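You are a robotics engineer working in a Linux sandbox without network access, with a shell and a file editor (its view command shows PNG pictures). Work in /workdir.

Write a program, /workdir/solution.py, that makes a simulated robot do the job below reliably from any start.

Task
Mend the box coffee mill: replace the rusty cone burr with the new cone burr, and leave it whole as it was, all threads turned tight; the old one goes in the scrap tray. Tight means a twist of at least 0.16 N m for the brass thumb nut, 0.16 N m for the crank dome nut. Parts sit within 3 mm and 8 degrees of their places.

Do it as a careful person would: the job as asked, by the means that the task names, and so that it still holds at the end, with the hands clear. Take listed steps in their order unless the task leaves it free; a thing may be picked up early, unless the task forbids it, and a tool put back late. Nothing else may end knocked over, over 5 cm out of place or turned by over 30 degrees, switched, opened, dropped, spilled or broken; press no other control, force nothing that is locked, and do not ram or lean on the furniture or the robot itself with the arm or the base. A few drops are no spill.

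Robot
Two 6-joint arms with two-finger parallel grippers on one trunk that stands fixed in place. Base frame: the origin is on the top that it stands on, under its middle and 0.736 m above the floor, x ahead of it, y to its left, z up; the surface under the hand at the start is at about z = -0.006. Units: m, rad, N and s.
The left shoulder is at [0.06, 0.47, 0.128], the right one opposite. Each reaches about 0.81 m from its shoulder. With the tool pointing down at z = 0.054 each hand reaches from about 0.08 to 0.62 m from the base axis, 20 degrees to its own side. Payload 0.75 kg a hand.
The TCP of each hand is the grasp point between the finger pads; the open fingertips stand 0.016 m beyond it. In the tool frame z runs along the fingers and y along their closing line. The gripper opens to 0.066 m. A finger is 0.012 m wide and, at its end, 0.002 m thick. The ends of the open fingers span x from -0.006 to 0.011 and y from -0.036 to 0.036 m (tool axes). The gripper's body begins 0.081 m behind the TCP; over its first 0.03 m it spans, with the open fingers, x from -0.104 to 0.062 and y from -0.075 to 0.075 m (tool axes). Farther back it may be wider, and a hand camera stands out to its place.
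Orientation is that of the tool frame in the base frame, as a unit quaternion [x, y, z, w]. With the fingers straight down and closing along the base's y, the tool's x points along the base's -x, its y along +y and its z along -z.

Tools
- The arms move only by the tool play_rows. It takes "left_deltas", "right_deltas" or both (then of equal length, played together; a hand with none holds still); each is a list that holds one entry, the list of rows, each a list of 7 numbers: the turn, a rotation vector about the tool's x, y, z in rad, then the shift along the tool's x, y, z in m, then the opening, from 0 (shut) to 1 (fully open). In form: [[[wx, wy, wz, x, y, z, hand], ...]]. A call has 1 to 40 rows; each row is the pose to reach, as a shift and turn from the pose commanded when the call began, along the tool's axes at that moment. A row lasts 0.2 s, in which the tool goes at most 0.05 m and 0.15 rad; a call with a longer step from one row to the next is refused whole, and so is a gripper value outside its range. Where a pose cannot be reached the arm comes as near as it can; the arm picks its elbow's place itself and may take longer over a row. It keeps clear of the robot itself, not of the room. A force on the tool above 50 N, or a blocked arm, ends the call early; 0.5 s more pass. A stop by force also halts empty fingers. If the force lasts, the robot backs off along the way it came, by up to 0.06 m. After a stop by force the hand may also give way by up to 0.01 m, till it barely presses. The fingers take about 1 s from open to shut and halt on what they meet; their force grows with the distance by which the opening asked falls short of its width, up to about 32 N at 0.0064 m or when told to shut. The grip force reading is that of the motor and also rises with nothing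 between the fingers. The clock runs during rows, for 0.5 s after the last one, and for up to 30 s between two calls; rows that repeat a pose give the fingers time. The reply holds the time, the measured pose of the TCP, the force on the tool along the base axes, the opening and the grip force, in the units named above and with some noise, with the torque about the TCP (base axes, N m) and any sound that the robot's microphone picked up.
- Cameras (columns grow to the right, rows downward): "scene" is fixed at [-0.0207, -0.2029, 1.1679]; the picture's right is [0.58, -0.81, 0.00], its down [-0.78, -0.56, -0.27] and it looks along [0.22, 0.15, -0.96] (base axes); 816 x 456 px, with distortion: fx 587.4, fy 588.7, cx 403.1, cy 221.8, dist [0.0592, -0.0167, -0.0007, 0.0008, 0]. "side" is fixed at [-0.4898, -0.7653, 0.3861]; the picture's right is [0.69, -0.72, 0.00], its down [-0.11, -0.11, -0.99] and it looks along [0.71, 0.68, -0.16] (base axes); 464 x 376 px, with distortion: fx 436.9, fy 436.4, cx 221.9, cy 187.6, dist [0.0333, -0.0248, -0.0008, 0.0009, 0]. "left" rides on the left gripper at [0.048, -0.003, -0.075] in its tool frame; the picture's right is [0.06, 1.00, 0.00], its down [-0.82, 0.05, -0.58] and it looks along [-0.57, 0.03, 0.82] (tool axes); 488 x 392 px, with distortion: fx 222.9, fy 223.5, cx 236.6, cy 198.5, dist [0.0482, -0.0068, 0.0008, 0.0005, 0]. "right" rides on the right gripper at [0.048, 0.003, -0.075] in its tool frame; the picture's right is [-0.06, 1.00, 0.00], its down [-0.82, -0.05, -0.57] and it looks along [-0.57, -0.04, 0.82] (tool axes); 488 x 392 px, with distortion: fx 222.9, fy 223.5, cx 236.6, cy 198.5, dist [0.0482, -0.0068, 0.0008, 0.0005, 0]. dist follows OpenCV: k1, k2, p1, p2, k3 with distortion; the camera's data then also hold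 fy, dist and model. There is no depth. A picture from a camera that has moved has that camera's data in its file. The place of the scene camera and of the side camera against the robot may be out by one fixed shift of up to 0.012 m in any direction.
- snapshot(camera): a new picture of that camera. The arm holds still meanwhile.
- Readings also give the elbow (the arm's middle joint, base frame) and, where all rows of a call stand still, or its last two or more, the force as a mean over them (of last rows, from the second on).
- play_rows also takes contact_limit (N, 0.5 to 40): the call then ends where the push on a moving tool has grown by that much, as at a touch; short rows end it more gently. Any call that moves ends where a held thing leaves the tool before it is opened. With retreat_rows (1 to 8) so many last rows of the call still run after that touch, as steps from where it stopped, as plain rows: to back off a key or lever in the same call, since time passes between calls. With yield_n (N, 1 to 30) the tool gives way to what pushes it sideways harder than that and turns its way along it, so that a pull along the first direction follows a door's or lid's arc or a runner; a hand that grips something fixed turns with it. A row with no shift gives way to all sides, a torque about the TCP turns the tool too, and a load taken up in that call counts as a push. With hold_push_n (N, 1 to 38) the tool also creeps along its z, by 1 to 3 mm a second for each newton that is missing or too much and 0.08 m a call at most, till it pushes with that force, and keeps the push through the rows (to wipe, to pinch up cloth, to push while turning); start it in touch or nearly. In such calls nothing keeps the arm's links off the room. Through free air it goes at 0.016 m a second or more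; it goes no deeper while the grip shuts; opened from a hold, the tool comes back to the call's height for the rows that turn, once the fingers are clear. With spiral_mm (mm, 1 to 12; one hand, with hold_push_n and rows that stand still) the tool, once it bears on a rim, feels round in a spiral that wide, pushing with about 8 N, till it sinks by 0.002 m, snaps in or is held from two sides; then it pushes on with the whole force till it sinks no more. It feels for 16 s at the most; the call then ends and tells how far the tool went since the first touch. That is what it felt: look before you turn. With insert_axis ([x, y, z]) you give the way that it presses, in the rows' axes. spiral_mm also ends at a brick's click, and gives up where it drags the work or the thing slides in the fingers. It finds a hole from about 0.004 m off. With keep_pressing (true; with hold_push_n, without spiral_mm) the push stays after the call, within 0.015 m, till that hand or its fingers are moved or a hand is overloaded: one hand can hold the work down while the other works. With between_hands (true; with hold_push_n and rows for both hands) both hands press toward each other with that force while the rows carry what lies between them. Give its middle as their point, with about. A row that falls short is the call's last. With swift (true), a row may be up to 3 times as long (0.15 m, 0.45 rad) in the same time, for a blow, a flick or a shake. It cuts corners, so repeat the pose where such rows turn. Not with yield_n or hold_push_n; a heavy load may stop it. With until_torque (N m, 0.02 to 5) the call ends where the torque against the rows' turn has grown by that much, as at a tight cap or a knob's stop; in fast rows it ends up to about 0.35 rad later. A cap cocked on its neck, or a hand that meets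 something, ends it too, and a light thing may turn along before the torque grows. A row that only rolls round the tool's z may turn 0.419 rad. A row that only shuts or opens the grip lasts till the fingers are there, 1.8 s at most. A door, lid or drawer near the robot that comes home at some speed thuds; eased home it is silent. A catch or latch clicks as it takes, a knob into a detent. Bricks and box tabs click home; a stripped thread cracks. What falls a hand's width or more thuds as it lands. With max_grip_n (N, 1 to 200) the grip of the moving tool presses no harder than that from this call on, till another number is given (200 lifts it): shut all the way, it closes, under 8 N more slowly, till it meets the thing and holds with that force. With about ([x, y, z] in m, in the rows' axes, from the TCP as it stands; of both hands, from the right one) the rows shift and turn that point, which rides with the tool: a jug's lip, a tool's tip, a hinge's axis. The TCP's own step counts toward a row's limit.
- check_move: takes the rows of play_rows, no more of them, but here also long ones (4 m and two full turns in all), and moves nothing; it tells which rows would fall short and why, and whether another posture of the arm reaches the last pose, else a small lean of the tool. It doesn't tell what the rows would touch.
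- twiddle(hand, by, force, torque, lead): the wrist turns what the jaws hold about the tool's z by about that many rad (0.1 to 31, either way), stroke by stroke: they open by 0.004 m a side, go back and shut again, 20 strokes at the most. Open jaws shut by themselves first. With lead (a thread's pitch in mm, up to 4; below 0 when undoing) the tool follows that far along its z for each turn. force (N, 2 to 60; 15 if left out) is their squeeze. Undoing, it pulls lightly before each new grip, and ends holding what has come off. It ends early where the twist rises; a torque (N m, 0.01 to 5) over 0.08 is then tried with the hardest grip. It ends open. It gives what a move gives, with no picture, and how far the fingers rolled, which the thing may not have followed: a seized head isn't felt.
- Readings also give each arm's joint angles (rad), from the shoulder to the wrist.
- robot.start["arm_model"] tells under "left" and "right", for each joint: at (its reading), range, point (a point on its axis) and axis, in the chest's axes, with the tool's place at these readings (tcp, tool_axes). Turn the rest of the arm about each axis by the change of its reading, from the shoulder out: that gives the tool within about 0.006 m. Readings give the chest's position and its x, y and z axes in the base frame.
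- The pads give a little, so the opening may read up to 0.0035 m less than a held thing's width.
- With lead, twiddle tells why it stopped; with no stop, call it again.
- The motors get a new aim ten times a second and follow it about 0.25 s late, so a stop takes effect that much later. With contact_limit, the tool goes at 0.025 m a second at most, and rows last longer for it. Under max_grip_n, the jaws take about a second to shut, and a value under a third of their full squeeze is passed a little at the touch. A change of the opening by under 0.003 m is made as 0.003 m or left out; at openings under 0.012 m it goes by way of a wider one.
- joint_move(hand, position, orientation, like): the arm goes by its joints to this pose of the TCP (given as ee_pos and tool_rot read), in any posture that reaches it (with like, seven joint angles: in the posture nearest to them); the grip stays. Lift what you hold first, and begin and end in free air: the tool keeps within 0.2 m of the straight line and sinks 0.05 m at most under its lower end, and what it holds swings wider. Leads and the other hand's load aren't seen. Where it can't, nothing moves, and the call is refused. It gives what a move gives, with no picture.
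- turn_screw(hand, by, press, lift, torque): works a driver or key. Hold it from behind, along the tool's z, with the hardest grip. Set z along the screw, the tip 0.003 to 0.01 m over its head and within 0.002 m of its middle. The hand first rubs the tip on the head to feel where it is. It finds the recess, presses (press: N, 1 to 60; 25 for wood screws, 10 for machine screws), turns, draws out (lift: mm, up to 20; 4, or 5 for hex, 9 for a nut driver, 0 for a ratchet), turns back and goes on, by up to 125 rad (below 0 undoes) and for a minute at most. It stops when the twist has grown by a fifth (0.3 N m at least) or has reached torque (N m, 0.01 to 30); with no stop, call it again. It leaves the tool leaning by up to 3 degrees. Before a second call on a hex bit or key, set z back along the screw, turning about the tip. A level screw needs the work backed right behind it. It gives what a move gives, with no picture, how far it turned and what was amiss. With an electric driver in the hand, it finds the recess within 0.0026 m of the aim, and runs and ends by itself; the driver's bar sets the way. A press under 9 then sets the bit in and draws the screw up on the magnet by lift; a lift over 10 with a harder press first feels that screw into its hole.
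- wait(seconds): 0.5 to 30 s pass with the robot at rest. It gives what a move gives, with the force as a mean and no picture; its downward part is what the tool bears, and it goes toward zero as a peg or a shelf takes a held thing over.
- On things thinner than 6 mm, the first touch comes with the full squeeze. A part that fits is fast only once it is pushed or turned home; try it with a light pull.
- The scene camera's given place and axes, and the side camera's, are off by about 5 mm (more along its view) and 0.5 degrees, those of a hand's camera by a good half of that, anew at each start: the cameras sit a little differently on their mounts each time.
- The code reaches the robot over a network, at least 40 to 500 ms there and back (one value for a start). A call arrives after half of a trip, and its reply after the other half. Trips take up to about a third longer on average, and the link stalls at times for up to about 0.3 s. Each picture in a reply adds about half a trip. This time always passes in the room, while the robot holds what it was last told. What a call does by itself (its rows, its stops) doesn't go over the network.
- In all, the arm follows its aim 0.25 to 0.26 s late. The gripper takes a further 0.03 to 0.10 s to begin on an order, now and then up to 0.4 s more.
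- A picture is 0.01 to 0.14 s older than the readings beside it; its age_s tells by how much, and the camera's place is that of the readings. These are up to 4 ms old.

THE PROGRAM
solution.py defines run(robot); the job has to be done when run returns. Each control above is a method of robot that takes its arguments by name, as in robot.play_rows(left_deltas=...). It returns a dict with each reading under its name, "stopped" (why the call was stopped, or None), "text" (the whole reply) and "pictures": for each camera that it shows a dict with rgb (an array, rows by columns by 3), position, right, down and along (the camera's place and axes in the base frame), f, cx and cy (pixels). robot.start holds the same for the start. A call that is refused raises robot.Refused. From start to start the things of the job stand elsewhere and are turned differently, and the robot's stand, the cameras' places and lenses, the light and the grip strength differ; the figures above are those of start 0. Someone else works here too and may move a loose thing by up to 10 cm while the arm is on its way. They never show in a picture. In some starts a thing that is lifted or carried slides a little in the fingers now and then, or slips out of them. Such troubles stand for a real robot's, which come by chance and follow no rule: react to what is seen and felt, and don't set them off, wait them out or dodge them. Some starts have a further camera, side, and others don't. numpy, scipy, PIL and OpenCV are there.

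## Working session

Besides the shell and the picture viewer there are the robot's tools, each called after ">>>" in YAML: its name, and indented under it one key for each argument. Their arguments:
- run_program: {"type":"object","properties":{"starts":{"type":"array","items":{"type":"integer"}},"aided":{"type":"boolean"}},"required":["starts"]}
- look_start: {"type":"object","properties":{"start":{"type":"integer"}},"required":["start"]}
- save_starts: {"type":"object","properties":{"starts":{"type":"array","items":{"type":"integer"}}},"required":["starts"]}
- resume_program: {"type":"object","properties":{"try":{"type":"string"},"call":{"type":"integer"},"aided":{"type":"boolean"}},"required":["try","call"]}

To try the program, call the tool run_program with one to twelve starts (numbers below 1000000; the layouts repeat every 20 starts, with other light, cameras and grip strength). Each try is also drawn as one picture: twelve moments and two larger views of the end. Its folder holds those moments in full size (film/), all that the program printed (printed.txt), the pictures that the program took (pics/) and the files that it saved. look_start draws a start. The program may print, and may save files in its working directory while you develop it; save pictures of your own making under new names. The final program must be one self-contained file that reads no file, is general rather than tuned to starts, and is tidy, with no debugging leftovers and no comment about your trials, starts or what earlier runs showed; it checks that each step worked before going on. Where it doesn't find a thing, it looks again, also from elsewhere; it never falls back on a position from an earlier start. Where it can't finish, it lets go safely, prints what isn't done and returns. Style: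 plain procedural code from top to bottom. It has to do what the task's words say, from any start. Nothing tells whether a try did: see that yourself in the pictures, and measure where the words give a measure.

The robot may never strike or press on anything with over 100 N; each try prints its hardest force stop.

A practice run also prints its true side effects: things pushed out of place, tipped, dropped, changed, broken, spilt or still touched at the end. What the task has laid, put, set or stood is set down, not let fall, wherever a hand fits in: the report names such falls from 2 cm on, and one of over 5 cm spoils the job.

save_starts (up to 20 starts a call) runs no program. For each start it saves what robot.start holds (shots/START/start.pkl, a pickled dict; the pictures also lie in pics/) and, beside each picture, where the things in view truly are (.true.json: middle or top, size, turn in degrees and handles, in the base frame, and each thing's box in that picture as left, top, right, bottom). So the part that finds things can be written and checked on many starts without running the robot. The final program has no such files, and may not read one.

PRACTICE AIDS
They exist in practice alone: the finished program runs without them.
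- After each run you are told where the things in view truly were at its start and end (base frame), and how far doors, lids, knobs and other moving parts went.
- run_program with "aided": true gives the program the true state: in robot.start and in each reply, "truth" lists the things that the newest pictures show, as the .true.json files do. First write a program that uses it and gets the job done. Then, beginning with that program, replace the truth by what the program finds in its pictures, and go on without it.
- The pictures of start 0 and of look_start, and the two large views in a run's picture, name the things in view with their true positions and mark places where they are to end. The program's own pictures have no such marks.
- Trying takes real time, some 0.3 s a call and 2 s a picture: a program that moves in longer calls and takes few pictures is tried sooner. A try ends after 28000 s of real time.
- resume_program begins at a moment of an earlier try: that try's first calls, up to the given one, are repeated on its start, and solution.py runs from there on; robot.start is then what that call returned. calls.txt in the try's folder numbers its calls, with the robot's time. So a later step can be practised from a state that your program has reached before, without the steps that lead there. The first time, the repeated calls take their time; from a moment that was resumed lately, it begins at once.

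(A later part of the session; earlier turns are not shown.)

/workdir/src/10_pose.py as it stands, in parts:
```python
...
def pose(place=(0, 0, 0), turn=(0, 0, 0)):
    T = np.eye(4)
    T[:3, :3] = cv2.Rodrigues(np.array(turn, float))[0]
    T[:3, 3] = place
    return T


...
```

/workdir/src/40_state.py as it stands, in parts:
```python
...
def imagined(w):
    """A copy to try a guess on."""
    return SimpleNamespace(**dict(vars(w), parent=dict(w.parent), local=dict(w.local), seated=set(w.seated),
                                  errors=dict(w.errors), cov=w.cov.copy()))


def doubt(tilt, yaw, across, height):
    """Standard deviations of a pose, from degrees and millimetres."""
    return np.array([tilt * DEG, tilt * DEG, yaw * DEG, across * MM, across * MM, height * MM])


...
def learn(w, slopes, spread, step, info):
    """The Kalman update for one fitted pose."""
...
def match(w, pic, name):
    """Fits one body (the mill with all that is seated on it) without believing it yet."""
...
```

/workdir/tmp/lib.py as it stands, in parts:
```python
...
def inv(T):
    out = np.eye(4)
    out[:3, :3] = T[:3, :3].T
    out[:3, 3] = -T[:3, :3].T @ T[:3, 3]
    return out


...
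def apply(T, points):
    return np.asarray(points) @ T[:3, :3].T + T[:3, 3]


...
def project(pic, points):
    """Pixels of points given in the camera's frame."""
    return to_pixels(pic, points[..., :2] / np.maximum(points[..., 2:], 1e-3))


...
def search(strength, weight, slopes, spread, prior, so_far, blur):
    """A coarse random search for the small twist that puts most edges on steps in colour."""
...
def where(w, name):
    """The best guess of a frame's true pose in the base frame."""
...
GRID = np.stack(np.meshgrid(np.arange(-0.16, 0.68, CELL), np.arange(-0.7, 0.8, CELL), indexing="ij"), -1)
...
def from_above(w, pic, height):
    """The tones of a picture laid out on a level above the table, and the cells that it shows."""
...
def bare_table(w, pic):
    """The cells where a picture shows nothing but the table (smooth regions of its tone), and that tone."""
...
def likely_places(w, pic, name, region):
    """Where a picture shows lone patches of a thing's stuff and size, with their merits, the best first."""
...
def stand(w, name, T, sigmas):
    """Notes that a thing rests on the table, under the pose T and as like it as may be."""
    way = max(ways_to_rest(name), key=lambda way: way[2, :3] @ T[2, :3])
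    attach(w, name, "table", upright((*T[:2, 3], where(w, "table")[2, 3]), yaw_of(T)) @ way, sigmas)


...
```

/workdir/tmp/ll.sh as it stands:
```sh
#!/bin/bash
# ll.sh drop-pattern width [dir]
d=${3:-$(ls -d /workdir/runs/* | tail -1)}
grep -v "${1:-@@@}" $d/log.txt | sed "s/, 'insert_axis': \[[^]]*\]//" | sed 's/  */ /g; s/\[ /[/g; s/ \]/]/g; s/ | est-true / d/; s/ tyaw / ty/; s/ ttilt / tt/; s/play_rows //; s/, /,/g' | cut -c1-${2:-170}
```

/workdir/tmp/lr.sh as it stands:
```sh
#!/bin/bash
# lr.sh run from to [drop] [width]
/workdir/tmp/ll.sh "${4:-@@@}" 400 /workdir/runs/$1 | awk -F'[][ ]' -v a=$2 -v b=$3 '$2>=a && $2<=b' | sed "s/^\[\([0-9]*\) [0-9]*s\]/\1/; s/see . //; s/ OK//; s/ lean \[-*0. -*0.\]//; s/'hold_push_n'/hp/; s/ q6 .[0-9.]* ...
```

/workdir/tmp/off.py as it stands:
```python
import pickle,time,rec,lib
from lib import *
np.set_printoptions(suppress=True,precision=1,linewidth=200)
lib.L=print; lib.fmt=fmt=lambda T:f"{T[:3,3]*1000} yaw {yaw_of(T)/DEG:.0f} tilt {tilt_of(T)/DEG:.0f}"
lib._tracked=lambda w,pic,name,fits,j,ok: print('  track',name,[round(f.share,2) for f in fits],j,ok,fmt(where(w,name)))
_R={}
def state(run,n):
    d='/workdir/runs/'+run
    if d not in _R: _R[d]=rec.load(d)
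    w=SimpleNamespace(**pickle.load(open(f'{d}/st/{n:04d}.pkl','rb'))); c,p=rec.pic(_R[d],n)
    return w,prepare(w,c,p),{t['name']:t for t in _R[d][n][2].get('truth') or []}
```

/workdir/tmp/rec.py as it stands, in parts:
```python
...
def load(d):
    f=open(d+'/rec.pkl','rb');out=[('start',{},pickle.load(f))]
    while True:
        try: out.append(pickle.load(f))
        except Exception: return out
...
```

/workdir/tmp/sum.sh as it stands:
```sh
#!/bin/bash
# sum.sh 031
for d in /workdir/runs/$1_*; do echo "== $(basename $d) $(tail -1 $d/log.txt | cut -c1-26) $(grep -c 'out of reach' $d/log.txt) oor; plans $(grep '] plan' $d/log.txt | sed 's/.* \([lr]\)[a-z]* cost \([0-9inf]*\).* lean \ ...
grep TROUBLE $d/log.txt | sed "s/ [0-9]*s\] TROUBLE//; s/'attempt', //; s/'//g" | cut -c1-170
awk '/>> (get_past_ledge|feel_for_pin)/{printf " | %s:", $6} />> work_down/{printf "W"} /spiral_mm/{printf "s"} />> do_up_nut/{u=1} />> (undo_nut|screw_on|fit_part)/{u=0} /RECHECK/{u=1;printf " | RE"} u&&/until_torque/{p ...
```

>>> run_program:
  starts: [8,9,10,16,19,4]
  aided: true

```text
start 8: the program ran to its end; ended at 1859 s after 947 calls; force stops 0; side effects: none; picture: runs/031_start8/film.png
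truly, at the start (base frame, m): new cone burr middle [0.127, -0.27, 0.013], turned -134.0 degrees; ring burr middle [0.16, -0.045, 0.105], turned -60.0 degrees; bean hopper middle [0.16, -0.045, 0.124], turned -15.0 degrees; mill crank middle [0.121, -0.068, 0.185], turned -150.0 degrees; brass thumb nut middle [0.087, -0.025, 0.129], turned 118.0 degrees; brass thumb nut middle [0.234, -0.064, 0.128], turned -60.0 degrees; crank dome nut middle [0.16, -0.045, 0.187], turned -60.0 degrees; rusty cone burr middle [0.16, -0.045, 0.11], turned -60.0 degrees; scrap top [0.134, 0.172, 0.001], turned -45.0 degrees; coffee mill leaflet middle [0.455, -0.129, 0.133], turned -58.0 degrees; burr card middle [0.292, -0.292, -0.001], turned -60.0 degrees; box coffee mill middle [0.16, -0.045, 0.093], turned -60.0 degrees; box mill drawer middle [0.148, -0.052, 0.026], slid to 0.0 (shut 0.0, open 0.076)
truly, at the end (base frame, m): new cone burr middle [0.171, -0.037, 0.11], turned -150.0 degrees; ring burr middle [0.172, -0.037, 0.105], turned -60.0 degrees; bean hopper middle [0.172, -0.038, 0.124], turned -15.0 degrees; mill crank middle [0.132, -0.06, 0.185], turned -151.0 degrees; brass thumb nut middle [0.098, -0.018, 0.127], turned -164.0 degrees; brass thumb nut middle [0.245, -0.057, 0.128], turned -143.0 degrees; crank dome nut middle [0.172, -0.038, 0.187], turned 134.0 degrees; rusty cone burr middle [0.138, 0.156, 0.017], turned -120.0 degrees; scrap top [0.135, 0.165, 0.001], turned -45.0 degrees; box coffee mill middle [0.172, -0.038, 0.093], turned -60.0 degrees; box mill drawer middle [0.159, -0.045, 0.026], slid to 0.0 (shut 0.0, open 0.076); coffee mill leaflet middle [0.455, -0.129, 0.133], turned -58.0 degrees; burr card middle [0.292, -0.292, -0.001],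 turned -60.0 degrees; scrap tray middle [0.135, 0.165, 0.011], turned -45.0 degrees; water flask middle [-0.117, -0.044, 0.038], turned -68.0 degrees
truly, parts that move: box mill drawer slides from 0 (shut) to 76 (open) mm: 0 at the start, 0 to 0.2 on the way, 0 at the end
Trouble: the hopper is not where it was expected
The mill is mended.

start 9: the program ran to its end; ended at 1625 s after 847 calls; force stops 0; side effects: none; picture: runs/031_start9/film.png
truly, at the start (base frame, m): new cone burr middle [0.314, -0.19, 0.008], turned 159.0 degrees; ring burr middle [0.187, -0.073, 0.099], turned -53.0 degrees; bean hopper middle [0.187, -0.073, 0.118], turned -8.0 degrees; mill crank middle [0.15, -0.1, 0.178], turned -143.0 degrees; brass thumb nut middle [0.113, -0.062, 0.121], turned -53.0 degrees; brass thumb nut middle [0.261, -0.083, 0.121], turned -53.0 degrees; crank dome nut middle [0.187, -0.073, 0.179], turned -53.0 degrees; rusty cone burr middle [0.187, -0.073, 0.104], turned -53.0 degrees; scrap top [0.054, 0.19, -0.004], turned -76.0 degrees; box coffee mill middle [0.187, -0.073, 0.087], turned -53.0 degrees; box mill drawer middle [0.175, -0.082, 0.021], slid to 0.0 (shut 0.0, open 0.075); burr card middle [0.347, -0.303, -0.006], turned -53.0 degrees; coffee mill leaflet middle [0.565, -0.075, 0.115], turned -55.0 degrees
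truly, at the end (base frame, m): new cone burr middle [0.178, -0.068, 0.104], turned -29.0 degrees; ring burr middle [0.178, -0.067, 0.099], turned -29.0 degrees; bean hopper middle [0.178, -0.069, 0.117], turned 16.0 degrees; mill crank middle [0.156, -0.109, 0.178], turned -119.0 degrees; brass thumb nut middle [0.106, -0.09, 0.121], turned 59.0 degrees; brass thumb nut middle [0.25, -0.048, 0.121], turned 69.0 degrees; crank dome nut middle [0.178, -0.069, 0.179], turned -105.0 degrees; rusty cone burr middle [0.053, 0.189, 0.012], turned -123.0 degrees; scrap top [0.054, 0.19, -0.004], turned -76.0 degrees; box coffee mill middle [0.178, -0.069, 0.087], turned -29.0 degrees; box mill drawer middle [0.171, -0.082, 0.021], slid to 0.0 (shut 0.0, open 0.075); burr card middle [0.347, -0.303, -0.006], turned -53.0 degrees; coffee mill leaflet middle [0.565, -0.075, 0.115], turned -55.0 degrees; scrap tray middle [0.054, 0.19, 0.006], turned -76.0 degrees; water flask middle [-0.089, -0.105, 0.031], turned -62.0 degrees
truly, parts that move: box mill drawer slides from 0 (shut) to 75 (open) mm: 0 at the start, 0 to 0 on the way, 0 at the end
The mill is mended.

start 10: the program ran to its end; ended at 1960 s after 860 calls; force stops 0; side effects: none; picture: runs/031_start10/film.png
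truly, at the start (base frame, m): new cone burr middle [0.298, -0.03, 0.011], turned -125.0 degrees; ring burr middle [0.158, -0.002, 0.103], turned -77.0 degrees; bean hopper middle [0.158, -0.002, 0.121], turned -32.0 degrees; mill crank middle [0.113, -0.012, 0.181], turned -167.0 degrees; brass thumb nut middle [0.094, 0.038, 0.125], turned -77.0 degrees; brass thumb nut middle [0.221, -0.041, 0.125], turned -106.0 degrees; crank dome nut middle [0.158, -0.002, 0.183], turned -77.0 degrees; rusty cone burr middle [0.158, -0.002, 0.107], turned -77.0 degrees; scrap top [0.091, 0.218, -0.001], turned -79.0 degrees; coffee mill leaflet middle [0.425, -0.276, 0.127], turned -88.0 degrees; scrap tray middle [0.091, 0.218, 0.01], turned -79.0 degrees; box coffee mill middle [0.158, -0.002, 0.09], turned -77.0 degrees; burr card middle [0.211, -0.277, -0.003], turned -77.0 degrees; box mill drawer middle [0.143, -0.005, 0.024], slid to 0.0 (shut 0.0, open 0.075)
truly, at the end (base frame, m): new cone burr middle [0.165, 0.006, 0.107], turned 116.0 degrees; ring burr middle [0.164, 0.005, 0.102], turned -64.0 degrees; bean hopper middle [0.165, 0.007, 0.121], turned -19.0 degrees; mill crank middle [0.124, -0.014, 0.181], turned -154.0 degrees; brass thumb nut middle [0.094, 0.031, 0.124], turned -40.0 degrees; brass thumb nut middle [0.236, -0.019, 0.125], turned 125.0 degrees; crank dome nut middle [0.165, 0.006, 0.183], turned 83.0 degrees; rusty cone burr middle [0.086, 0.207, 0.015], turned -140.0 degrees; scrap top [0.091, 0.218, -0.001], turned -79.0 degrees; box coffee mill middle [0.165, 0.006, 0.09], turned -64.0 degrees; box mill drawer middle [0.152, 0.0, 0.024], slid to 0.0 (shut 0.0, open 0.075); burr card middle [0.211, -0.277, -0.003], turned -77.0 degrees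; scrap tray middle [0.091, 0.218, 0.01], turned -79.0 degrees; coffee mill leaflet middle [0.425, -0.276, 0.127], turned -88.0 degrees; water flask middle [-0.108, 0.081, 0.036], turned -86.0 degrees
truly, parts that move: box mill drawer slides from 0 (shut) to 75 (open) mm: 0 at the start, 0 to 0 on the way, 0 at the end
Trouble: the crank has slipped out of the fingers
The mill is mended.

start 16: the program ran to its end; ended at 2238 s after 1081 calls; force stops 0; side effects: none; picture: runs/031_start16/film.png
truly, at the start (base frame, m): new cone burr middle [0.11, -0.057, 0.012], turned 31.0 degrees; ring burr middle [0.299, 0.015, 0.101], turned -88.0 degrees; bean hopper middle [0.299, 0.015, 0.119], turned -43.0 degrees; mill crank middle [0.255, 0.013, 0.177], turned -178.0 degrees; brass thumb nut middle [0.246, 0.065, 0.123], turned 78.0 degrees; brass thumb nut middle [0.352, -0.036, 0.122], turned -88.0 degrees; crank dome nut middle [0.299, 0.015, 0.179], turned -88.0 degrees; rusty cone burr middle [0.299, 0.015, 0.105], turned -88.0 degrees; scrap top [0.241, 0.336, 0.001], turned -81.0 degrees; box coffee mill middle [0.299, 0.015, 0.089], turned -88.0 degrees; box mill drawer middle [0.285, 0.014, 0.025], slid to 0.0 (shut 0.0, open 0.073); scrap tray middle [0.241, 0.336, 0.012], turned -81.0 degrees; water flask middle [0.056, 0.148, 0.036], turned -97.0 degrees; burr card middle [0.297, -0.266, -0.001], turned -88.0 degrees; coffee mill leaflet middle [0.588, -0.118, 0.129], turned -80.0 degrees
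truly, at the end (base frame, m): new cone burr middle [0.288, 0.016, 0.105], turned -172.0 degrees; ring burr middle [0.288, 0.016, 0.101], turned -82.0 degrees; bean hopper middle [0.287, 0.017, 0.119], turned -37.0 degrees; mill crank middle [0.244, 0.01, 0.177], turned -172.0 degrees; brass thumb nut middle [0.229, 0.06, 0.122], turned -161.0 degrees; brass thumb nut middle [0.346, -0.028, 0.123], turned -127.0 degrees; crank dome nut middle [0.287, 0.016, 0.179], turned 27.0 degrees; rusty cone burr middle [0.242, 0.336, 0.016], turned -20.0 degrees; scrap top [0.241, 0.336, 0.001], turned -81.0 degrees; box coffee mill middle [0.287, 0.016, 0.089], turned -82.0 degrees; box mill drawer middle [0.273, 0.014, 0.025], slid to 0.0 (shut 0.0, open 0.073); coffee mill leaflet middle [0.588, -0.118, 0.129], turned -80.0 degrees; burr card middle [0.297, -0.266, -0.001], turned -88.0 degrees; scrap tray middle [0.241, 0.336, 0.012], turned -81.0 degrees; water flask middle [0.056, 0.148, 0.036], turned -97.0 degrees
truly, parts that move: box mill drawer slides from 0 (shut) to 73 (open) mm: 0 at the start, 0 to 0 on the way, 0 at the end
Trouble: the new burr does not sit in its place
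The mill is mended.

start 19: the program ran to its end; ended at 2146 s after 1039 calls; force stops 0; side effects: none; picture: runs/031_start19/film.png
truly, at the start (base frame, m): new cone burr middle [0.457, -0.348, 0.013], turned 59.0 degrees; ring burr middle [0.334, 0.007, 0.108], turned -82.0 degrees; bean hopper middle [0.334, 0.007, 0.127], turned -37.0 degrees; mill crank middle [0.287, 0.001, 0.19], turned -172.0 degrees; brass thumb nut middle [0.272, 0.054, 0.133], turned 83.0 degrees; brass thumb nut middle [0.396, -0.04, 0.133], turned 169.0 degrees; crank dome nut middle [0.334, 0.007, 0.192], turned -82.0 degrees; rusty cone burr middle [0.334, 0.007, 0.113], turned -82.0 degrees; scrap top [0.235, 0.285, 0.001], turned -108.0 degrees; box coffee mill middle [0.334, 0.007, 0.095], turned -82.0 degrees; box mill drawer middle [0.319, 0.005, 0.027], slid to 0.0 (shut 0.0, open 0.078); water flask middle [0.077, 0.113, 0.04], turned -91.0 degrees; scrap tray middle [0.235, 0.285, 0.012], turned -108.0 degrees; burr card middle [0.362, -0.272, -0.001], turned -82.0 degrees; coffee mill leaflet middle [0.615, -0.193, 0.131], turned -88.0 degrees
truly, at the end (base frame, m): new cone burr middle [0.335, -0.003, 0.113], turned 104.0 degrees; ring burr middle [0.336, -0.004, 0.108], turned -76.0 degrees; bean hopper middle [0.334, -0.003, 0.127], turned -31.0 degrees; mill crank middle [0.288, -0.014, 0.19], turned -167.0 degrees; brass thumb nut middle [0.267, 0.037, 0.131], turned 28.0 degrees; brass thumb nut middle [0.401, -0.043, 0.131], turned 124.0 degrees; crank dome nut middle [0.334, -0.003, 0.192], turned 119.0 degrees; rusty cone burr middle [0.233, 0.288, 0.017], turned 147.0 degrees; scrap top [0.235, 0.285, 0.001], turned -108.0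 degrees; box coffee mill middle [0.334, -0.003, 0.095], turned -76.0 degrees; box mill drawer middle [0.319, -0.007, 0.027], slid to 0.0 (shut 0.0, open 0.078); coffee mill leaflet middle [0.615, -0.193, 0.131], turned -88.0 degrees; burr card middle [0.362, -0.272, -0.001], turned -82.0 degrees; scrap tray middle [0.235, 0.285, 0.012], turned -108.0 degrees; water flask middle [0.074, 0.113, 0.04], turned -89.0 degrees
truly, parts that move: box mill drawer slides from 0 (shut) to 78 (open) mm: 0 at the start, 0 to 0 on the way, 0 at the end
Trouble: the right arm cannot get there
Trouble: the near thumb nut is not where it was expected
The mill is mended.

start 4: the program ran to its end; ended at 1951 s after 890 calls; force stops 1, the hardest at 50 N; side effects: none; picture: runs/031_start4/film.png
truly, at the start (base frame, m): new cone burr middle [0.472, 0.077, 0.009], turned 8.0 degrees; ring burr middle [0.272, 0.018, 0.103], turned -81.0 degrees; bean hopper middle [0.272, 0.018, 0.122], turned -36.0 degrees; mill crank middle [0.226, 0.011, 0.184], turned -171.0 degrees; brass thumb nut middle [0.21, 0.064, 0.127], turned 110.0 degrees; brass thumb nut middle [0.335, -0.028, 0.127], turned -135.0 degrees; crank dome nut middle [0.272, 0.018, 0.186], turned -81.0 degrees; rusty cone burr middle [0.272, 0.018, 0.108], turned -81.0 degrees; scrap top [0.24, 0.332, -0.004], turned -42.0 degrees; box coffee mill middle [0.272, 0.018, 0.09], turned -81.0 degrees; scrap tray middle [0.24, 0.332, 0.006], turned -42.0 degrees; box mill drawer middle [0.257, 0.016, 0.022], slid to 0.0 (shut 0.0, open 0.077); burr card middle [0.305, -0.26, -0.005], turned -81.0 degrees; water flask middle [0.014, 0.12, 0.031], turned -90.0 degrees
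truly, at the end (base frame, m): new cone burr middle [0.277, 0.001, 0.108], turned 92.0 degrees; ring burr middle [0.278, 0.0, 0.103], turned -88.0 degrees; bean hopper middle [0.277, 0.002, 0.122], turned -43.0 degrees; mill crank middle [0.231, 0.001, 0.184], turned -179.0 degrees; brass thumb nut middle [0.221, 0.055, 0.125], turned -31.0 degrees; brass thumb nut middle [0.333, -0.051, 0.126], turned -143.0 degrees; crank dome nut middle [0.277, 0.002, 0.186], turned 115.0 degrees; rusty cone burr middle [0.241, 0.33, 0.012], turned 18.0 degrees; scrap top [0.24, 0.332, -0.004], turned -42.0 degrees; box coffee mill middle [0.277, 0.002, 0.09], turned -88.0 degrees; box mill drawer middle [0.262, 0.001, 0.022], slid to 0.0 (shut 0.0, open 0.077); burr card middle [0.305, -0.26, -0.005], turned -81.0 degrees; coffee mill leaflet middle [0.594, -0.202, 0.119], turned -85.0 degrees; scrap tray middle [0.24, 0.332, 0.006], turned -42.0 degrees; water flask middle [0.014, 0.12, 0.031], turned -90.0 degrees
truly, parts that move: box mill drawer slides from 0 (shut) to 77 (open) mm: 0 at the start, 0 to 0 on the way, 0 at the end
Trouble: stopped in row 22 (left hand): the force on the tool passed its limit at 50 N (the readings are from after the stop); the commanded pose is now the measured one
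The mill is mended.
```

```bash
cd /workdir; tmp/sum.sh 031
```

```text
== 031_start10 [860 1960s] real 2704.7833 0 oor; plans l7 l11 l12 l15 l27/24 r13/10 l14 r28/10 r9/10 l29/13 l9 l12 l9 l6 l11 l20 l15 
[128 the crank has slipped out of the fingers [put_aside, set_down, move, play, send]
 | new:WWW | hopper:WW | near:s..........! 2 [12 18 22 22] | far:s.........! -2 [15 15 8 13 22 20 19] 5 [6 11 4 7 13 8 17] 1 [12 17 17 21 23] | crank:s | dome:sss..........! 1 [23 22] | RE 0 [23 20 29] -7 [-15 -12 -9 0 3 4 2] | RE 2 [28 25] -5 [-13 -15 -13 -13 -17 -8 -14] | RE -3 [19 24 24] 0 [-10 -8 -8 -7 -11 -9 -11]
== 031_start16 [1081 2238s] real 3113.050 0 oor; plans l9 l11 r14 r12 r14/24 l13/10 l17 l17/20 r23/20 l13 r10/16 r10 r10 l9 l7 r10 l15 r16 
[486 the new burr does not sit in its place [fit_part]
 | new:WW | new:WWWWW | hopper:WW | near:s...........! 4 [10 9 4 12 11 14 12] 5 [18 18 19 19 24 21] | far:s..........! 5 [5 5 6 11 10 12 13] 3 [10 10 12 16 19 13 17] 5 [12 9 3 12 17 13 16] 2 [19 22 21 25] | crank:s | dome:s...........! -2 [24 25] | RE 2 [8 8 28 36] -3 [-20 -27 -24 -17 -3 -6 0] | RE 1 [19 22 23] -4 [-8 -12 -16 -12 -25 -27 -23] | RE 0 [23 25] -4 [-6 -4 -4 -10 -7 -6 -10]
== 031_start19 [1039 2145s] real 2876.655 1 oor; plans l14 r14 l15 r13 r12/24 r15/10 l18/10 r21/10 l16/20 r10/20 r12/24 l10 r23 r11 r10 l13 r13 r18 r18 
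[448 the right arm cannot get there [fit_part, slide_on, get_past_ledge, line_up, move, play, send]
[562 the near thumb nut is not where it was expected [screw_on, pick_up, reach_for, look]
 | new: | new:WWW | hopper:WW | near:s...........! 2 [17 21 23] | far:s..........! 3 [2 -2 8 8 5 11 10] 0 [13 11 13 17 16 14 17] 3 [14 5 8 15 15 19 18] 1 [19 20 21 25] | crank:ss | dome:s..........! 1 [37 27] | RE 3 [28 41] -1 [-14 -9 -12 -14 -32 -32 -20] | RE 7 [28 26] 1 [-24 -20 -16 -15 -15 -13 -18] | RE 3 [15 13 9 11 22 26] -1 [-19 -11 -12 -14 -14 -12 -13]
== 031_start4 [890 1950s] real 2634.0784 0 oor; plans l8 l10 l12 r10 l14/13 r14/10 l17 l14/20 r9/10 l14/24 l10 r9 l9 l7 r9 r17 r16 
[33 stopped in row 22 (left hand): the force on the tool passed its limit at 50 N (the readings are from after the stop); the commanded pose is now the measured one [surv
 | new:WWW | hopper:WW | near:s.........! 2 [11 21 19 22 26] | far:s........! 0 [4 5 10 7 9 14 15] 1 [11 13 17 12 13 14 15] 0 [18 22 20 23] | crank:s | dome:s........! 0 [18 26] | RE 4 [28 37] -4 [-32 -23 -13 -10 -4 -3 -0] | RE 2 [28 28] -4 [-17 -13 -12 -17 -15 -15 -12] | RE 0 [14 18 17 22 23] -1 [-12 -14 -10 -10 -12 -11 -7]
== 031_start8 [947 1859s] real 2626.6842 0 oor; plans r9 r11 l11 l18 l17/16 r18/10 l14/10 r13 r8 l9/16 l9/24 l11 l15 r10 r7 l12 r18 r15 
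[539 the hopper is not where it was expected [fit_part, pick_up, reach_for, look]
 | new:WWWWW | hopper:WW | near:s..........! 0 [6 12 17 19 16 22 25] | far:s..........! -1 [15 10 19 19 20 23 22] | crank:s | dome:s..........! 1 [31 40] | RE 3 [17 34] 1 [-22 -12 -27 -38 -41 -40 -30] | RE -2 [28 39] 0 [-25 -21 -21 -18 -16 -13 -14] | RE 1 [18 15 20 23 23] -3 [-12 -10 -14 -6 -9 -4 -4]
== 031_start9 [847 1625s] real 2320.9591 0 oor; plans r11 r13 l12 r17 l23/16 l15/20 l18/10 r15 l12/20 l8/24 l11 r11 r8 r7 l12 r19 l13 
 | new:WWWW | hopper:WW | near:s.........! 6 [11 9 10 12 18 23 25] | far:s........! -3 [10 15 17 13 20 21 18] 3 [16 15 15 15 16 19 18] 0 [28 26] | crank:s | dome:s........! -4 [30 36] | RE -1 [25 25] 5 [-15 -41 -18 -38 -17 -16 -33] | RE 2 [26 33] 0 [-26 -24 -24 -19 -18 -20 -18] | RE 3 [14 16 18 17 24 23] -2 [-13 -10 -14 -16 -9 -8 -12]
```

```bash
cd /workdir && cat > tmp/yaw.py <<'E'
import sys,glob,re
for d in sorted(glob.glob(f'/workdir/runs/{sys.argv[1]}_*')):
    last=None; ev=''; fn=''; out=[]
    for l in open(d+'/log.txt'):
        m=re.search(r'>> (undo_nut|do_up_nut|lift_off|get_past_ledge|feel_for_pin|take_hold) \w+ (\w+)',l)
        if m: fn=m[1][:5]+'-'+m[2]
        if 'RECHECK' in l: fn='RE-'+l.split()[3]
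        if 'twists' in l:
            v=[float(x) for x in re.findall(r'-?\d+\.?\d*',l.split('twists')[1])]; ev='w'+','.join(f'{x+v[0]:.0f}' for x in v[2:])
        if 'until_torque' in l: ev='spin'+('!'+re.search(r'row (\d+)',l)[1] if 'stopped' in l else '')+' T'+re.search(r'Tz (\S+)',l)[1]
        m=re.search(r'see . mill OK.*\[([^\]]*)\] yaw (\S+)',l)
        if m:
            y=float(m[2]); p=[float(x) for x in m[1].split()]
            if last and fn and (abs(y-last[0])>1.5 or abs(p[0]-last[1][0])+abs(p[1]-last[1][1])>6): out.append(f"{l.split()[0][1:]} {fn} {ev} {y-last[0]:+.0f}d {((p[0]-last[1][0])**2+(p[1]-last[1][1])**2)**.5:.0f}mm")
            last=y,p; ev=''
    print(d[-8:],'; '.join(out))
E
python3 tmp/yaw.py 031; tmp/lr.sh 031_start4 29 34 @@@ 170
```

```text
_start10 311 lift_-hopper  +7d 3mm; 313 lift_-hopper  +6d 2mm; 317 lift_-hopper  +5d 1mm; 579 feel_-far  -2d 6mm
_start16 187 undo_-near  +2d 1mm; 307 undo_-far  +2d 3mm
_start19 965 RE-dome w-15,-11,-13,-16,-34,-33,-21 +2d 2mm
1_start4 613 feel_-far  -1d 5mm; 738 feel_-dome  +3d 4mm; 793 do_up-dome w18,27 -2d 1mm
1_start8 688 feel_-far  -2d 2mm; 876 RE-dome w-21,-11,-26,-37,-40,-39,-30 +5d 1mm
1_start9 539 do_up-near spin T0.0 -2d 6mm; 573 do_up-near spin!15 T-0.1 -2d 1mm; 768 RE-dome w25,24 -2d 1mm; 783 RE-dome w-10,-36,-14,-33,-12,-12,-28 +17d 1mm
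29 . l 25 [-0.2 1.5 18.5 -181.6 -328.4 192.3] p [417.1 100.9 139.6] F [11.1,-10.9,2.7] Tz -0.02 w 0.066 
30 new burr NO 0.28 chi 1.1 [526.7 -10.2 -3.9] yaw 0.0 d[54.7 -87.2 3.] ty8.0 tt0
30 new burr NO 0.26 chi 3.1 [562.9 -12. -3.9] yaw 0.0 d[90.9 -89. 3.] ty8.0 tt0
30 sighting new burr 0.16 [673.7 20.4 -6.6] yaw 0.0
31 . l 19 [13.7 -42.7 -0.1 -207.4 26.4 9.4] p [621.1 66. 126.6] F [4.2,-3.3,2.9] Tz -0.02 w 0.066 
32 new burr NO 0.08 chi 1.9 [640.4 -78.9 -3.9] yaw 0.0 d[168.4 -155.9 3.] ty8.0 tt0
32 new burr NO 0.13 chi 1.3 [681.1 -102. -3.9] yaw 0.0 d[209.1 -179. 3.] ty8.0 tt0
32 sighting new burr 0.15 [672.9 287.9 -4.8] yaw 0.0
33 . l 22 [-18.7 31.2 -17.6 21.4 201.9 -114.2] p [616.4 297.3 215.2] F [8.9,-2.0,3.6] Tz -0.01 w 0.066 !{ row 22: the force on the tool passed its limit at 50 N (the read
33 TROUBLE stopped in row 22: the force on the tool passed its limit at 50 N (the readings are from after the stop); the commanded pose is now the measured one ['attempt'
33 >> recover
33 >> clear_hands
34 . l 23 [-5.2 16.4 0.8 337.6 131.8 -214.] p [231.4 435.6 324.3] F [4.0,-0.1,5.2] Tz 0.0 w 0.066 
```

```bash
cd /workdir && tmp/lr.sh 031_start19 442 448 ' mill ' 140; grep "^\[448 .*play_rows" runs/031_start19/log.txt | sed 's/.*!//'; grep "plan new" runs/031_start19/log.txt | cut -c1-170; echo; tmp/lr.sh 031_start16 462 486 ' mill ' 130
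```

```text
442 . r 27 [17.9 0.4 -87.8 -267.4 -182.1 -271.1] p [342. -3.5 255.5] F [-7.9,-14.1,-8.1] Tz 0.03 w 0.0216 
443 new burr 0.61 chi 1.2 rel 75.3d [-1. 0.4 120.9] tilt 1.9 d[2.3 -3. -2.2] ty148.0 tt2
444 . r 4 [-1.1 -2. 0.6 -4.5 3.2 20.] p [345. -3.6 236.] F [3.4,4.9,3.3] Tz 0.01 w 0.0216 
445 new burr 0.61 chi 1.1 rel 74.8d [1.9 -1.4 99.9] tilt 0.5 d[3.2 -3.3 -1.1] ty148.0 tt1
446 . r 1 [1. 0.4 -0.2 0. -2.7 -5.3] p [343.1 -2.1 232.9] F [2.5,3.7,-1.3] Tz -0.02 w 0.0216 
447 new burr 0.59 chi 0.8 rel 75.1d [-0.2 0.2 99.1] tilt 0.4 d[2.3 -3.8 -1.] ty148.0 tt1
447 >> get_past_ledge right new burr 1.3089969389957465
448 . r 6 [5.1 1.1 -32.4 -2.2 3.7 7.] p [342.6 -1.3 230.2] F [11.6,17.5,6.4] Tz -0.04 w 0.0216 !{'right hand out of reach,approached as far 
448 TROUBLE the right arm cannot get there ['attempt','fit_part','slide_on','get_past_ledge','line_up','move','play','send']
448 >> recover new burr
448 >> clear_hands
448 >> set_down right new burr table
{'right hand out of reach, approached as far as the arm can': 'row 2 (row 2: joint 6 at its end (1 is at the shoulder); short by 0.002 m and 0.07 rad)
[431 946s] plan new burr mill right cost 21.8 other inf heading 135 lean 10 (array([ 0.4,  0.3,  1.8, -0.2,  0.9, -1.9]), np.float64(0.0))
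[465 1016s] plan new burr mill left cost 16.2 other 17.2 heading -75 lean 20 (array([ 1.4,  1. ,  0.7, -0. ,  1.1,  0.1]), np.float64(0.0))

462 . l 1 [-0.4 1.1 0.7 2. -0.4 5.2] p [309.3 12.7 221.1] F [-0.9,1.6,-2.7] Tz -0.04 w 0.0203 
463 new burr 0.51 chi 0.6 rel 104.9d [-0.6 1.1 93.7] tilt 0.7 d[3.2 1.3 -2.5] ty156.0 tt1
464 . l 1 [0.2 -0.7 -0.4 -2.4 -0.6 -0.] p [310.6 11.5 221.8] F [0.6,-1.6,-0.1] Tz 0.03 w 0.0203 
465 new burr 0.51 chi 0.3 rel 105.2d [0.6 -0.5 94.4] tilt 0.3 d[3.2 1. -2.8] ty157.0 tt1
465 >> get_past_ledge left new burr 1.832595714594046
466 . l 6 [-11.8 1.3 -30.7 6.7 -0.9 18.1] p [308.6 10.7 206.9] F [-5.4,12.6,-5.5] Tz -0.05 w 0.0203 
467 new burr 0.45 chi 0.7 rel 137.8d [-0.2 -0.1 81.9] tilt 0.4 d[3.2 2. -2.4] ty-171.0 tt1
468 . l 2 [1.1 -0.9 -0.7 0.9 3.5 0.1] p [308.7 11.2 196.7] F [7.2,-15.0,3.0] Tz 0.02 w 0.0203 
469 new burr 0.45 chi 0.5 rel 138.0d [-0.3 0. 71.4] tilt 0.1 d[3.2 1.4 -2.9] ty-170.0 tt1
469 >> work_down left new burr 0.06597075003234365
470 . l 8 [-2.3 0.9 -12.3 3.3 1.1 16.1] p [309.9 13.2 190.6] F [-2.1,6.6,-3.1] Tz -0.09 w 0.0203 
471 new burr 0.45 chi 0.8 rel 149.9d [0.4 0.5 65.7] tilt 3.3 d[3. 1.3 -2.7] ty-159.0 tt4
472 . l 6 [-2.7 -0.5 2.5 11.2 -0.3 33.1] p [309.9 11.1 159.] F [-2.1,5.1,0.3] Tz -0.09 w 0.0203 
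473 new burr 0.41 chi 0.6 rel 147.9d [0.5 0.1 33.8] tilt 0.1 d[2.8 2. -2.6] ty-160.0 tt1
474 . l 5 [-0.3 -0.1 -1.1 8.1 1.2 28.6] p [310. 11.3 135.9] F [-0.5,0.0,9.2] Tz -0.07 w 0.0203 
475 new burr 0.37 chi 0.8 rel 147.7d [1. 0.2 11.3] tilt 0.6 d[3.1 1.9 -2.] ty-161.0 tt1
475 >> work_down left new burr 0.0018000000000000002
476 . l 2 [0.9 0.2 -1.3 -1.5 -2.1 -6.6] p [310. 11.3 135.6] F [-0.5,0.0,6.8] Tz -0.15 w 0.0203 
477 new burr 0.37 chi 0.4 rel 147.8d [0.8 0.3 10.9] tilt 0.5 d[3. 1.9 -2.4] ty-161.0 tt1
478 . l 5 [0.9 -0.1 6.5 -0.9 -3.5 -1.9] p [310. 10.3 134.9] F [-6.4,14.6,-1.8] Tz 0.07 w 0.0203 
479 new burr 0.37 chi 0.4 rel 144.2d [0.6 0.1 10.2] tilt 0.7 d[3.1 2.1 -2.1] ty-164.0 tt1
480 . l 4 [-0.7 0.3 -4.7 1.2 1.9 1.4] p [310.4 10.6 133.5] F [-3.7,9.4,-2.2] Tz -0.15 w 0.0203 
481 new burr 0.42 chi 0.3 rel 147.2d [0.6 0.2 8.1] tilt 0.3 d[3.1 1.1 -2.1] ty-161.0 tt1
482 . l 2 [-0.2 0.3 -1.2 1.5 -0.5 3.4] p [310.2 10.6 133.4] F [-3.8,11.6,0.1] Tz -0.21 w 0.0203 
483 new burr 0.41 chi 0.5 rel 148.1d [0.5 0.3 8.1] tilt 0.4 d[2.9 1.2 -2.2] ty-160.0 tt1
483 >> let_go left new burr mill
484 . l 2 [0. 0. 0. 0. 0. 0.] p [309.3 8.8 132.7] F [-1.6,3.8,0.8] Tz 0.02 w 0.0402 
485 . l 4 [2.2 -0.8 0.3 -15.7 -1.7 -58.2] p [308.7 7.9 176.6] F [2.0,-0.5,-5.7] Tz -0.04 w 0.0402 
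486 new burr 0.24 chi 0.6 rel 148.1d [0.2 0.7 8.1] tilt 0.2 d[2.7 2.6 6.8] ty-164.0 tt0
486 TROUBLE the new burr does not sit in its place ['attempt','fit_part']
486 >> recover new burr
486 >> clear_hands
```

```bash
cd /workdir && tmp/lr.sh 031_start10 305 324 @@@ 135; echo;  tmp/lr.sh 031_start4 22 29 '  \. ' 120 | tail -14; tmp/lr.sh 031_start4 50 75 '  \. ' 120 | grep "burr" | head -8
```

```text
305 . l 3 [0.1 -0.1 0.4 4.7 -5. 14.6] p [134.2 14.7 148.9] F [0.3,-0.3,3.8] Tz -0.04 w 0.02 
306 mill 0.48 chi 0.3 [166.2 -7.9 -3.8] yaw 14.1 s 1.001 d[4.2 -3.9 0.6] ty-76.0 tt0
306 >> take_hold left hopper
307 . l 1 [-0.6 -0.6 -0.1 -2.7 2.6 -6.7] p [134.6 15.2 148.4] F [1.0,-2.1,-1.0] Tz 0.04 w 0.02 
308 . l 2 [0. 0. 0. 0. 0. 0.] p [133.8 14.9 148.5] F [0.9,-2.5,0.1] Tz -0.28 w 0.0051 
309 hopper 0.56 chi 0.9 rel 1.3d [-0.2 -0.3 0.7] tilt 0.7 d[3.9 -3.8 1.3] ty-30.0 tt1
309 >> lift_off left hopper
310 . l 2 [0.3 0.5 -0.3 -3. 4.7 -8.3] p [134. 14.8 157.1] F [-0.2,4.6,-4.6] Tz -0.25 w 0.0038 
311 guess l mill 0.36 chi 4.2 [168.6 -7. -1.9] yaw 18.0 lean [-1.2 1.7] s 1.002 d[2.7 -3.2 2.4] ty-70.0 tt0
311 mill JUMP(0.30) 0.42 chi 1.5 [0. -0.2 6.6 1.7 2.9 -0.1] [166.7 -4.9 -3.8] yaw 20.7 s 1.002 d[2.7 -3.9 0.5] ty-70.0 tt0
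312 . l 3 [-3.1 0.6 -5.9 -7.4 4.9 -18.] p [133.3 12.1 168.5] F [1.0,-3.5,-6.4] Tz -0.36 w 0.0038 
313 guess l mill 0.39 chi 6.2 [170.1 -2.7 -5.4] yaw 26.7 lean [-1.4 -0.9] s 1.002 d[2.8 -4.2 -1.1] ty-64.0 tt0
313 mill JUMP(0.32) 0.40 chi 1.3 [0.1 -0. 6.4 1.8 1.2 -0.7] [168.1 -4. -3.9] yaw 27.1 s 1.002 d[3.1 -4. 0.5] ty-64.0 tt0
314 . l 4 [-2.1 1.3 -6.5 -7.2 7.2 -17.4] p [134.2 10.1 188.1] F [-0.1,-2.5,-6.5] Tz -0.28 w 0.0038 
315 guess l mill JUMP(0.37) 0.45 chi 2.1 [-0.6 0.2 6.1 1. 0.3 0.3] [168.8 -3.3 -3.6] yaw 33.2 lean [-0.1 0.7] s 1.002 d[2.6 -4.2 0.8] t
315 mill 0.37 chi 2.6 [168.9 -3.4 -4.] yaw 28.3 s 1.002 d[2.9 -5.4 0.4] ty-58.0 tt0
316 . l 6 [-1.1 0.2 -1.7 -8.9 9.8 -29.7] p [136.5 10.4 222.1] F [0.1,-1.9,-5.2] Tz -0.06 w 0.0038 
317 guess l mill 0.54 chi 4.5 [169.5 -3.7 -4.] yaw 32.9 lean [-0.4 0.7] s 1.002 d[2.8 -4.6 0.3] ty-58.0 tt0
317 mill JUMP(0.41) 0.53 chi 1.2 [-0.2 -0.1 4.7 0.5 0.6 0.1] [168.6 -2. -4.] yaw 33.1 s 1.002 d[2.6 -4. 0.4] ty-58.0 tt0
318 . l 7 [-1.1 2.2 -3.1 -13.3 7.2 -21.1] p [135.1 7. 258.2] F [-1.1,8.8,-6.4] Tz -0.03 w 0.0035 
319 guess l mill 0.57 chi 0.5 [168.8 -2.8 -4.9] yaw 33.0 lean [-0.3 0.7] s 1.002 d[2.3 -3.6 -0.6] ty-58.0 tt0
319 mill 0.55 chi 1.3 [168.4 -1.2 -4.] yaw 32.9 s 1.001 d[2.4 -3.2 0.3] ty-58.0 tt0
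319 >> set_down left hopper table
320 . l 40 [-56.8 40.2 -143.1 507.6 87.8 -76.2] p [323.7 486.7 202.3] F [-0.7,-0.1,2.5] Tz 0.08 w 0.0035 
321 . l 2 [0.4 -0.2 0.9 19.2 -11.5 42.] p [324.4 485.8 153.8] F [0.9,-0.6,1.9] Tz 0.1 w 0.0035 
322 hopper JUMP(0.10) 0.50 chi 2.5 [-4.1 1. 9.4 -0.4 0.8 -0.7] [288. 497.9 82.6] yaw 159.9 lean [-2.5 -2.5] d[0.5 -4.6 3.8] ty159.0 tt4
323 . l 3 [2.6 1.7 11.6 27.9 -14.8 55.4] p [323.8 483.2 89.9] F [0.5,-1.3,1.8] Tz 0.1 w 0.0035 
324 . l 4 [0.3 0. 0.1 7. -5.6 20.] p [324.6 483.1 67.9] F [0.5,-0.8,2.9] Tz 0.16 w 0.0035 

22 mill 0.59 chi 0.4 [273.4 19.3 -5.7] yaw 8.3 s 1.025 d[1.4 1.3 0.9] ty-81.0 tt0
22 >> find tray
24 sighting tray 0.24 [239.7 331.4 -7.2] yaw 137.1
26 tray 0.36 chi 2.8 [251.3 344.7 0.4] yaw 46.9 d[11.3 12.7 8.2] ty-42.0 tt0
26 tray 0.31 chi 0.4 [251.5 344.4 0.1] yaw 46.7 d[11.5 12.4 8.] ty-42.0 tt0
26 >> find new burr
28 sighting new burr 0.40 [469.2 76.7 -4.] yaw 0.0
59 >> find new burr
61 sighting new burr 0.38 [474.1 76.6 -7.3] yaw 0.0
63 new burr 0.47 chi 0.3 [471.9 77.9 -7.] yaw 0.0 d[-0.1 0.9 -0.] ty8.0 tt0
63 new burr 0.69 chi 0.7 [472.6 77.2 -6.6] yaw 0.0 d[0.6 0.2 0.3] ty8.0 tt0
```

```bash
cd /workdir/tmp && export OMP_NUM_THREADS=1 && cat ../src/*.py > lib.py && cat > t3.py <<'E'
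from off import *
ims=[]
w,pic,T=state('031_start4',30)
bare,usual=bare_table(w,pic); tone,shown=from_above(w,pic,0)
P=apply(inv(where(w,pic['camera'])),np.dstack([GRID,np.zeros(GRID.shape[:2])])); im=cv2.remap(pic['rgb'],project(pic,P).astype(np.float32),None,1)*shown[...,None]
im[bare]=(255,255,200); im=im[::-1,::-1,::-1][:300,200:500]
print(usual*100, likely_places(w,pic,'new burr',np.linalg.norm(GRID-(.469,.077),axis=2)<.13))
o=cv2.resize(cv2.imread('/workdir/runs/031_start4/ov/0026_l.jpg')[:560,200:760],(392,392),interpolation=cv2.INTER_AREA)
cv2.imwrite('m.jpg',np.hstack([pic['rgb'][...,::-1],cv2.resize(im.astype(np.uint8),(392,392)),o]))
E
python3 t3.py; grep -h "see . tray" ../runs/031_*/log.txt | sed 's/chi.*est-true//; s/tyaw.*//' | awk '{printf "%s | ", $0} END{print ""}' | sed 's/ [0-9]*s\] see//g; s/tray//g' | tr -s ' '
```

```text
[ -5.1  -2.5 605.7] [(np.float64(0.3636386841535568), array([0.4, 0.1])), (np.float64(0.3481186032295227), array([0.4, 0. ])), (np.float64(0.33753805607557297), array([ 0.5, -0. ])), (np.float64(0.3147184029221535), array([ 0.6, -0. ]))]
[27 l OK 0.56 [-5.2 -5.7 -8.1] | [27 s OK 0.35 [-4.5 -4.4 -6.6] | [385 l OK 0.44 [-2.2 -2.4 -8.6] | [25 l OK 0.42 [ 4.8 3.6 -4.9] | [25 s NO 0.23 [ 4.8 3.6 -4.9] | [437 l OK 0.48 [ 4.9 3.1 -4.6] | [26 l OK 0.50 [ 2.2 -1.1 -3.6] | [26 s OK 0.51 [ 2.1 -2.8 -2.7] | [422 l OK 0.45 [ 2.5 0.7 -3.2] | [26 l OK 0.36 [11.3 12.7 8.2] | [26 s OK 0.31 [11.5 12.4 8. ] | [59 l OK 0.49 [ 9.1 5.7 -3.2] | [59 s OK 0.52 [ 6.3 5.1 -4.7] | [396 l OK 0.40 [ 2.2 2.4 -2.1] | [26 l OK 0.49 [ 9.6 6.1 -11.5] | [26 s OK 0.39 [ 9.5 9.5 -12.4] | [410 l OK JUMP(0.32) 0.52 [ 5.3 3.6 -14.7] | [26 l OK 0.53 [ 5.5 4.5 -0.5] | [26 s OK 0.60 [ 5. 3. -1.3] | [381 l OK 0.49 [5.9 4.4 0.3] | 
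```

View /workdir/tmp/m.jpg

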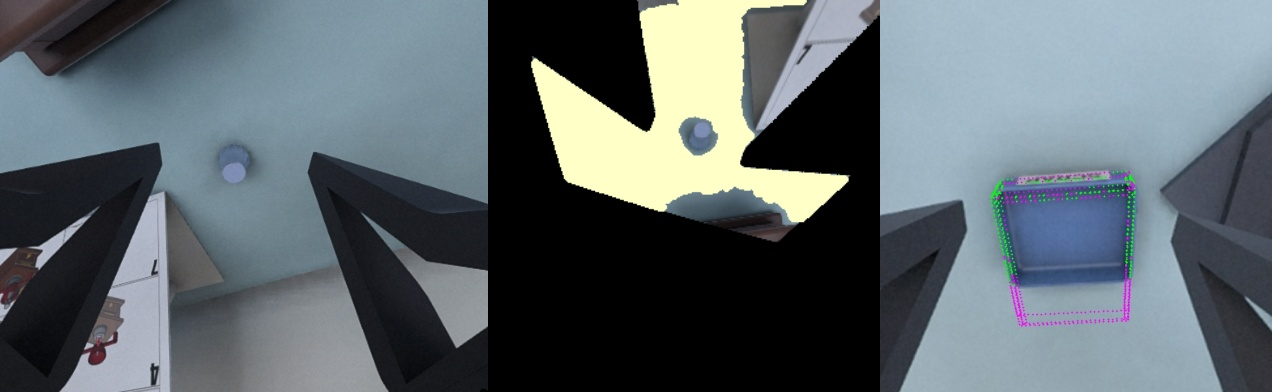

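```bash
cd /workdir/tmp && export OMP_NUM_THREADS=1 && for s in 8 10; do grep -m1 -B3 ">> find tray" ../runs/031_start$s/log.txt | grep "see . mill" | sed 's/.*s 0/s 0/; s/.* s 1/s 1/'; done; cat > t3.py <<'E'
from off import *
import json,glob
np.set_printoptions(precision=3)
w,pic,T=state('031_start4',30); print(T['new cone burr']['centre'],where(w,'table')[2,3])
for m,spot in likely_places(w,pic,'new burr',np.linalg.norm(GRID-(.469,.077),axis=2)<.13):
    r=[]
    for s in (3,6):
        g=imagined(w); stand(g,'new burr',pose((*spot,0)),doubt(0,0,s,0)); f=match(g,pic,'new burr'); learn(g,*f.update); r+=[round(float(f.share),2),where(g,'new burr')[:2,3]]
    print(round(m,2),spot,*r)
S=[]
for f in sorted(glob.glob('/workdir/shots/*/pics/*scene.true.json')):
    j=json.load(open(f)); j=j if isinstance(j,list) else j['things']
    S+=[x['size'] for x in j if x['name']=='scrap tray']
S=np.array(S); print(S.min(0),S.max(0),np.corrcoef(S.T)[0])
E
python3 t3.py
```

```text
s 1.009 | est-true [ 5.8  2.8 -1. ] tyaw -60.0 ttilt 0
s 1.010 | est-true [ 6.   2.6 -1.1] tyaw -60.0 ttilt 0
s 0.991 | est-true [-1.5 -1.5  3.8] tyaw -77.0 ttilt 0
s 0.992 | est-true [-1.4 -1.8  3.7] tyaw -77.0 ttilt 0
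[0.472, 0.077, 0.009] -0.003872523540561358
0.36 [0.37 0.09] 0.07 [0.367 0.084] 0.09 [0.363 0.076]
0.35 [0.38  0.018] 0.09 [0.378 0.019] 0.2 [0.367 0.018]
0.34 [ 0.528 -0.008] 0.27 [ 0.527 -0.01 ] 0.29 [ 0.518 -0.014]
0.31 [ 0.562 -0.006] 0.1 [ 0.563 -0.012] 0.13 [0.565 0.009]
[0.106 0.083 0.026] [0.119 0.096 0.03 ] [ 1.    -0.105  0.333]
```

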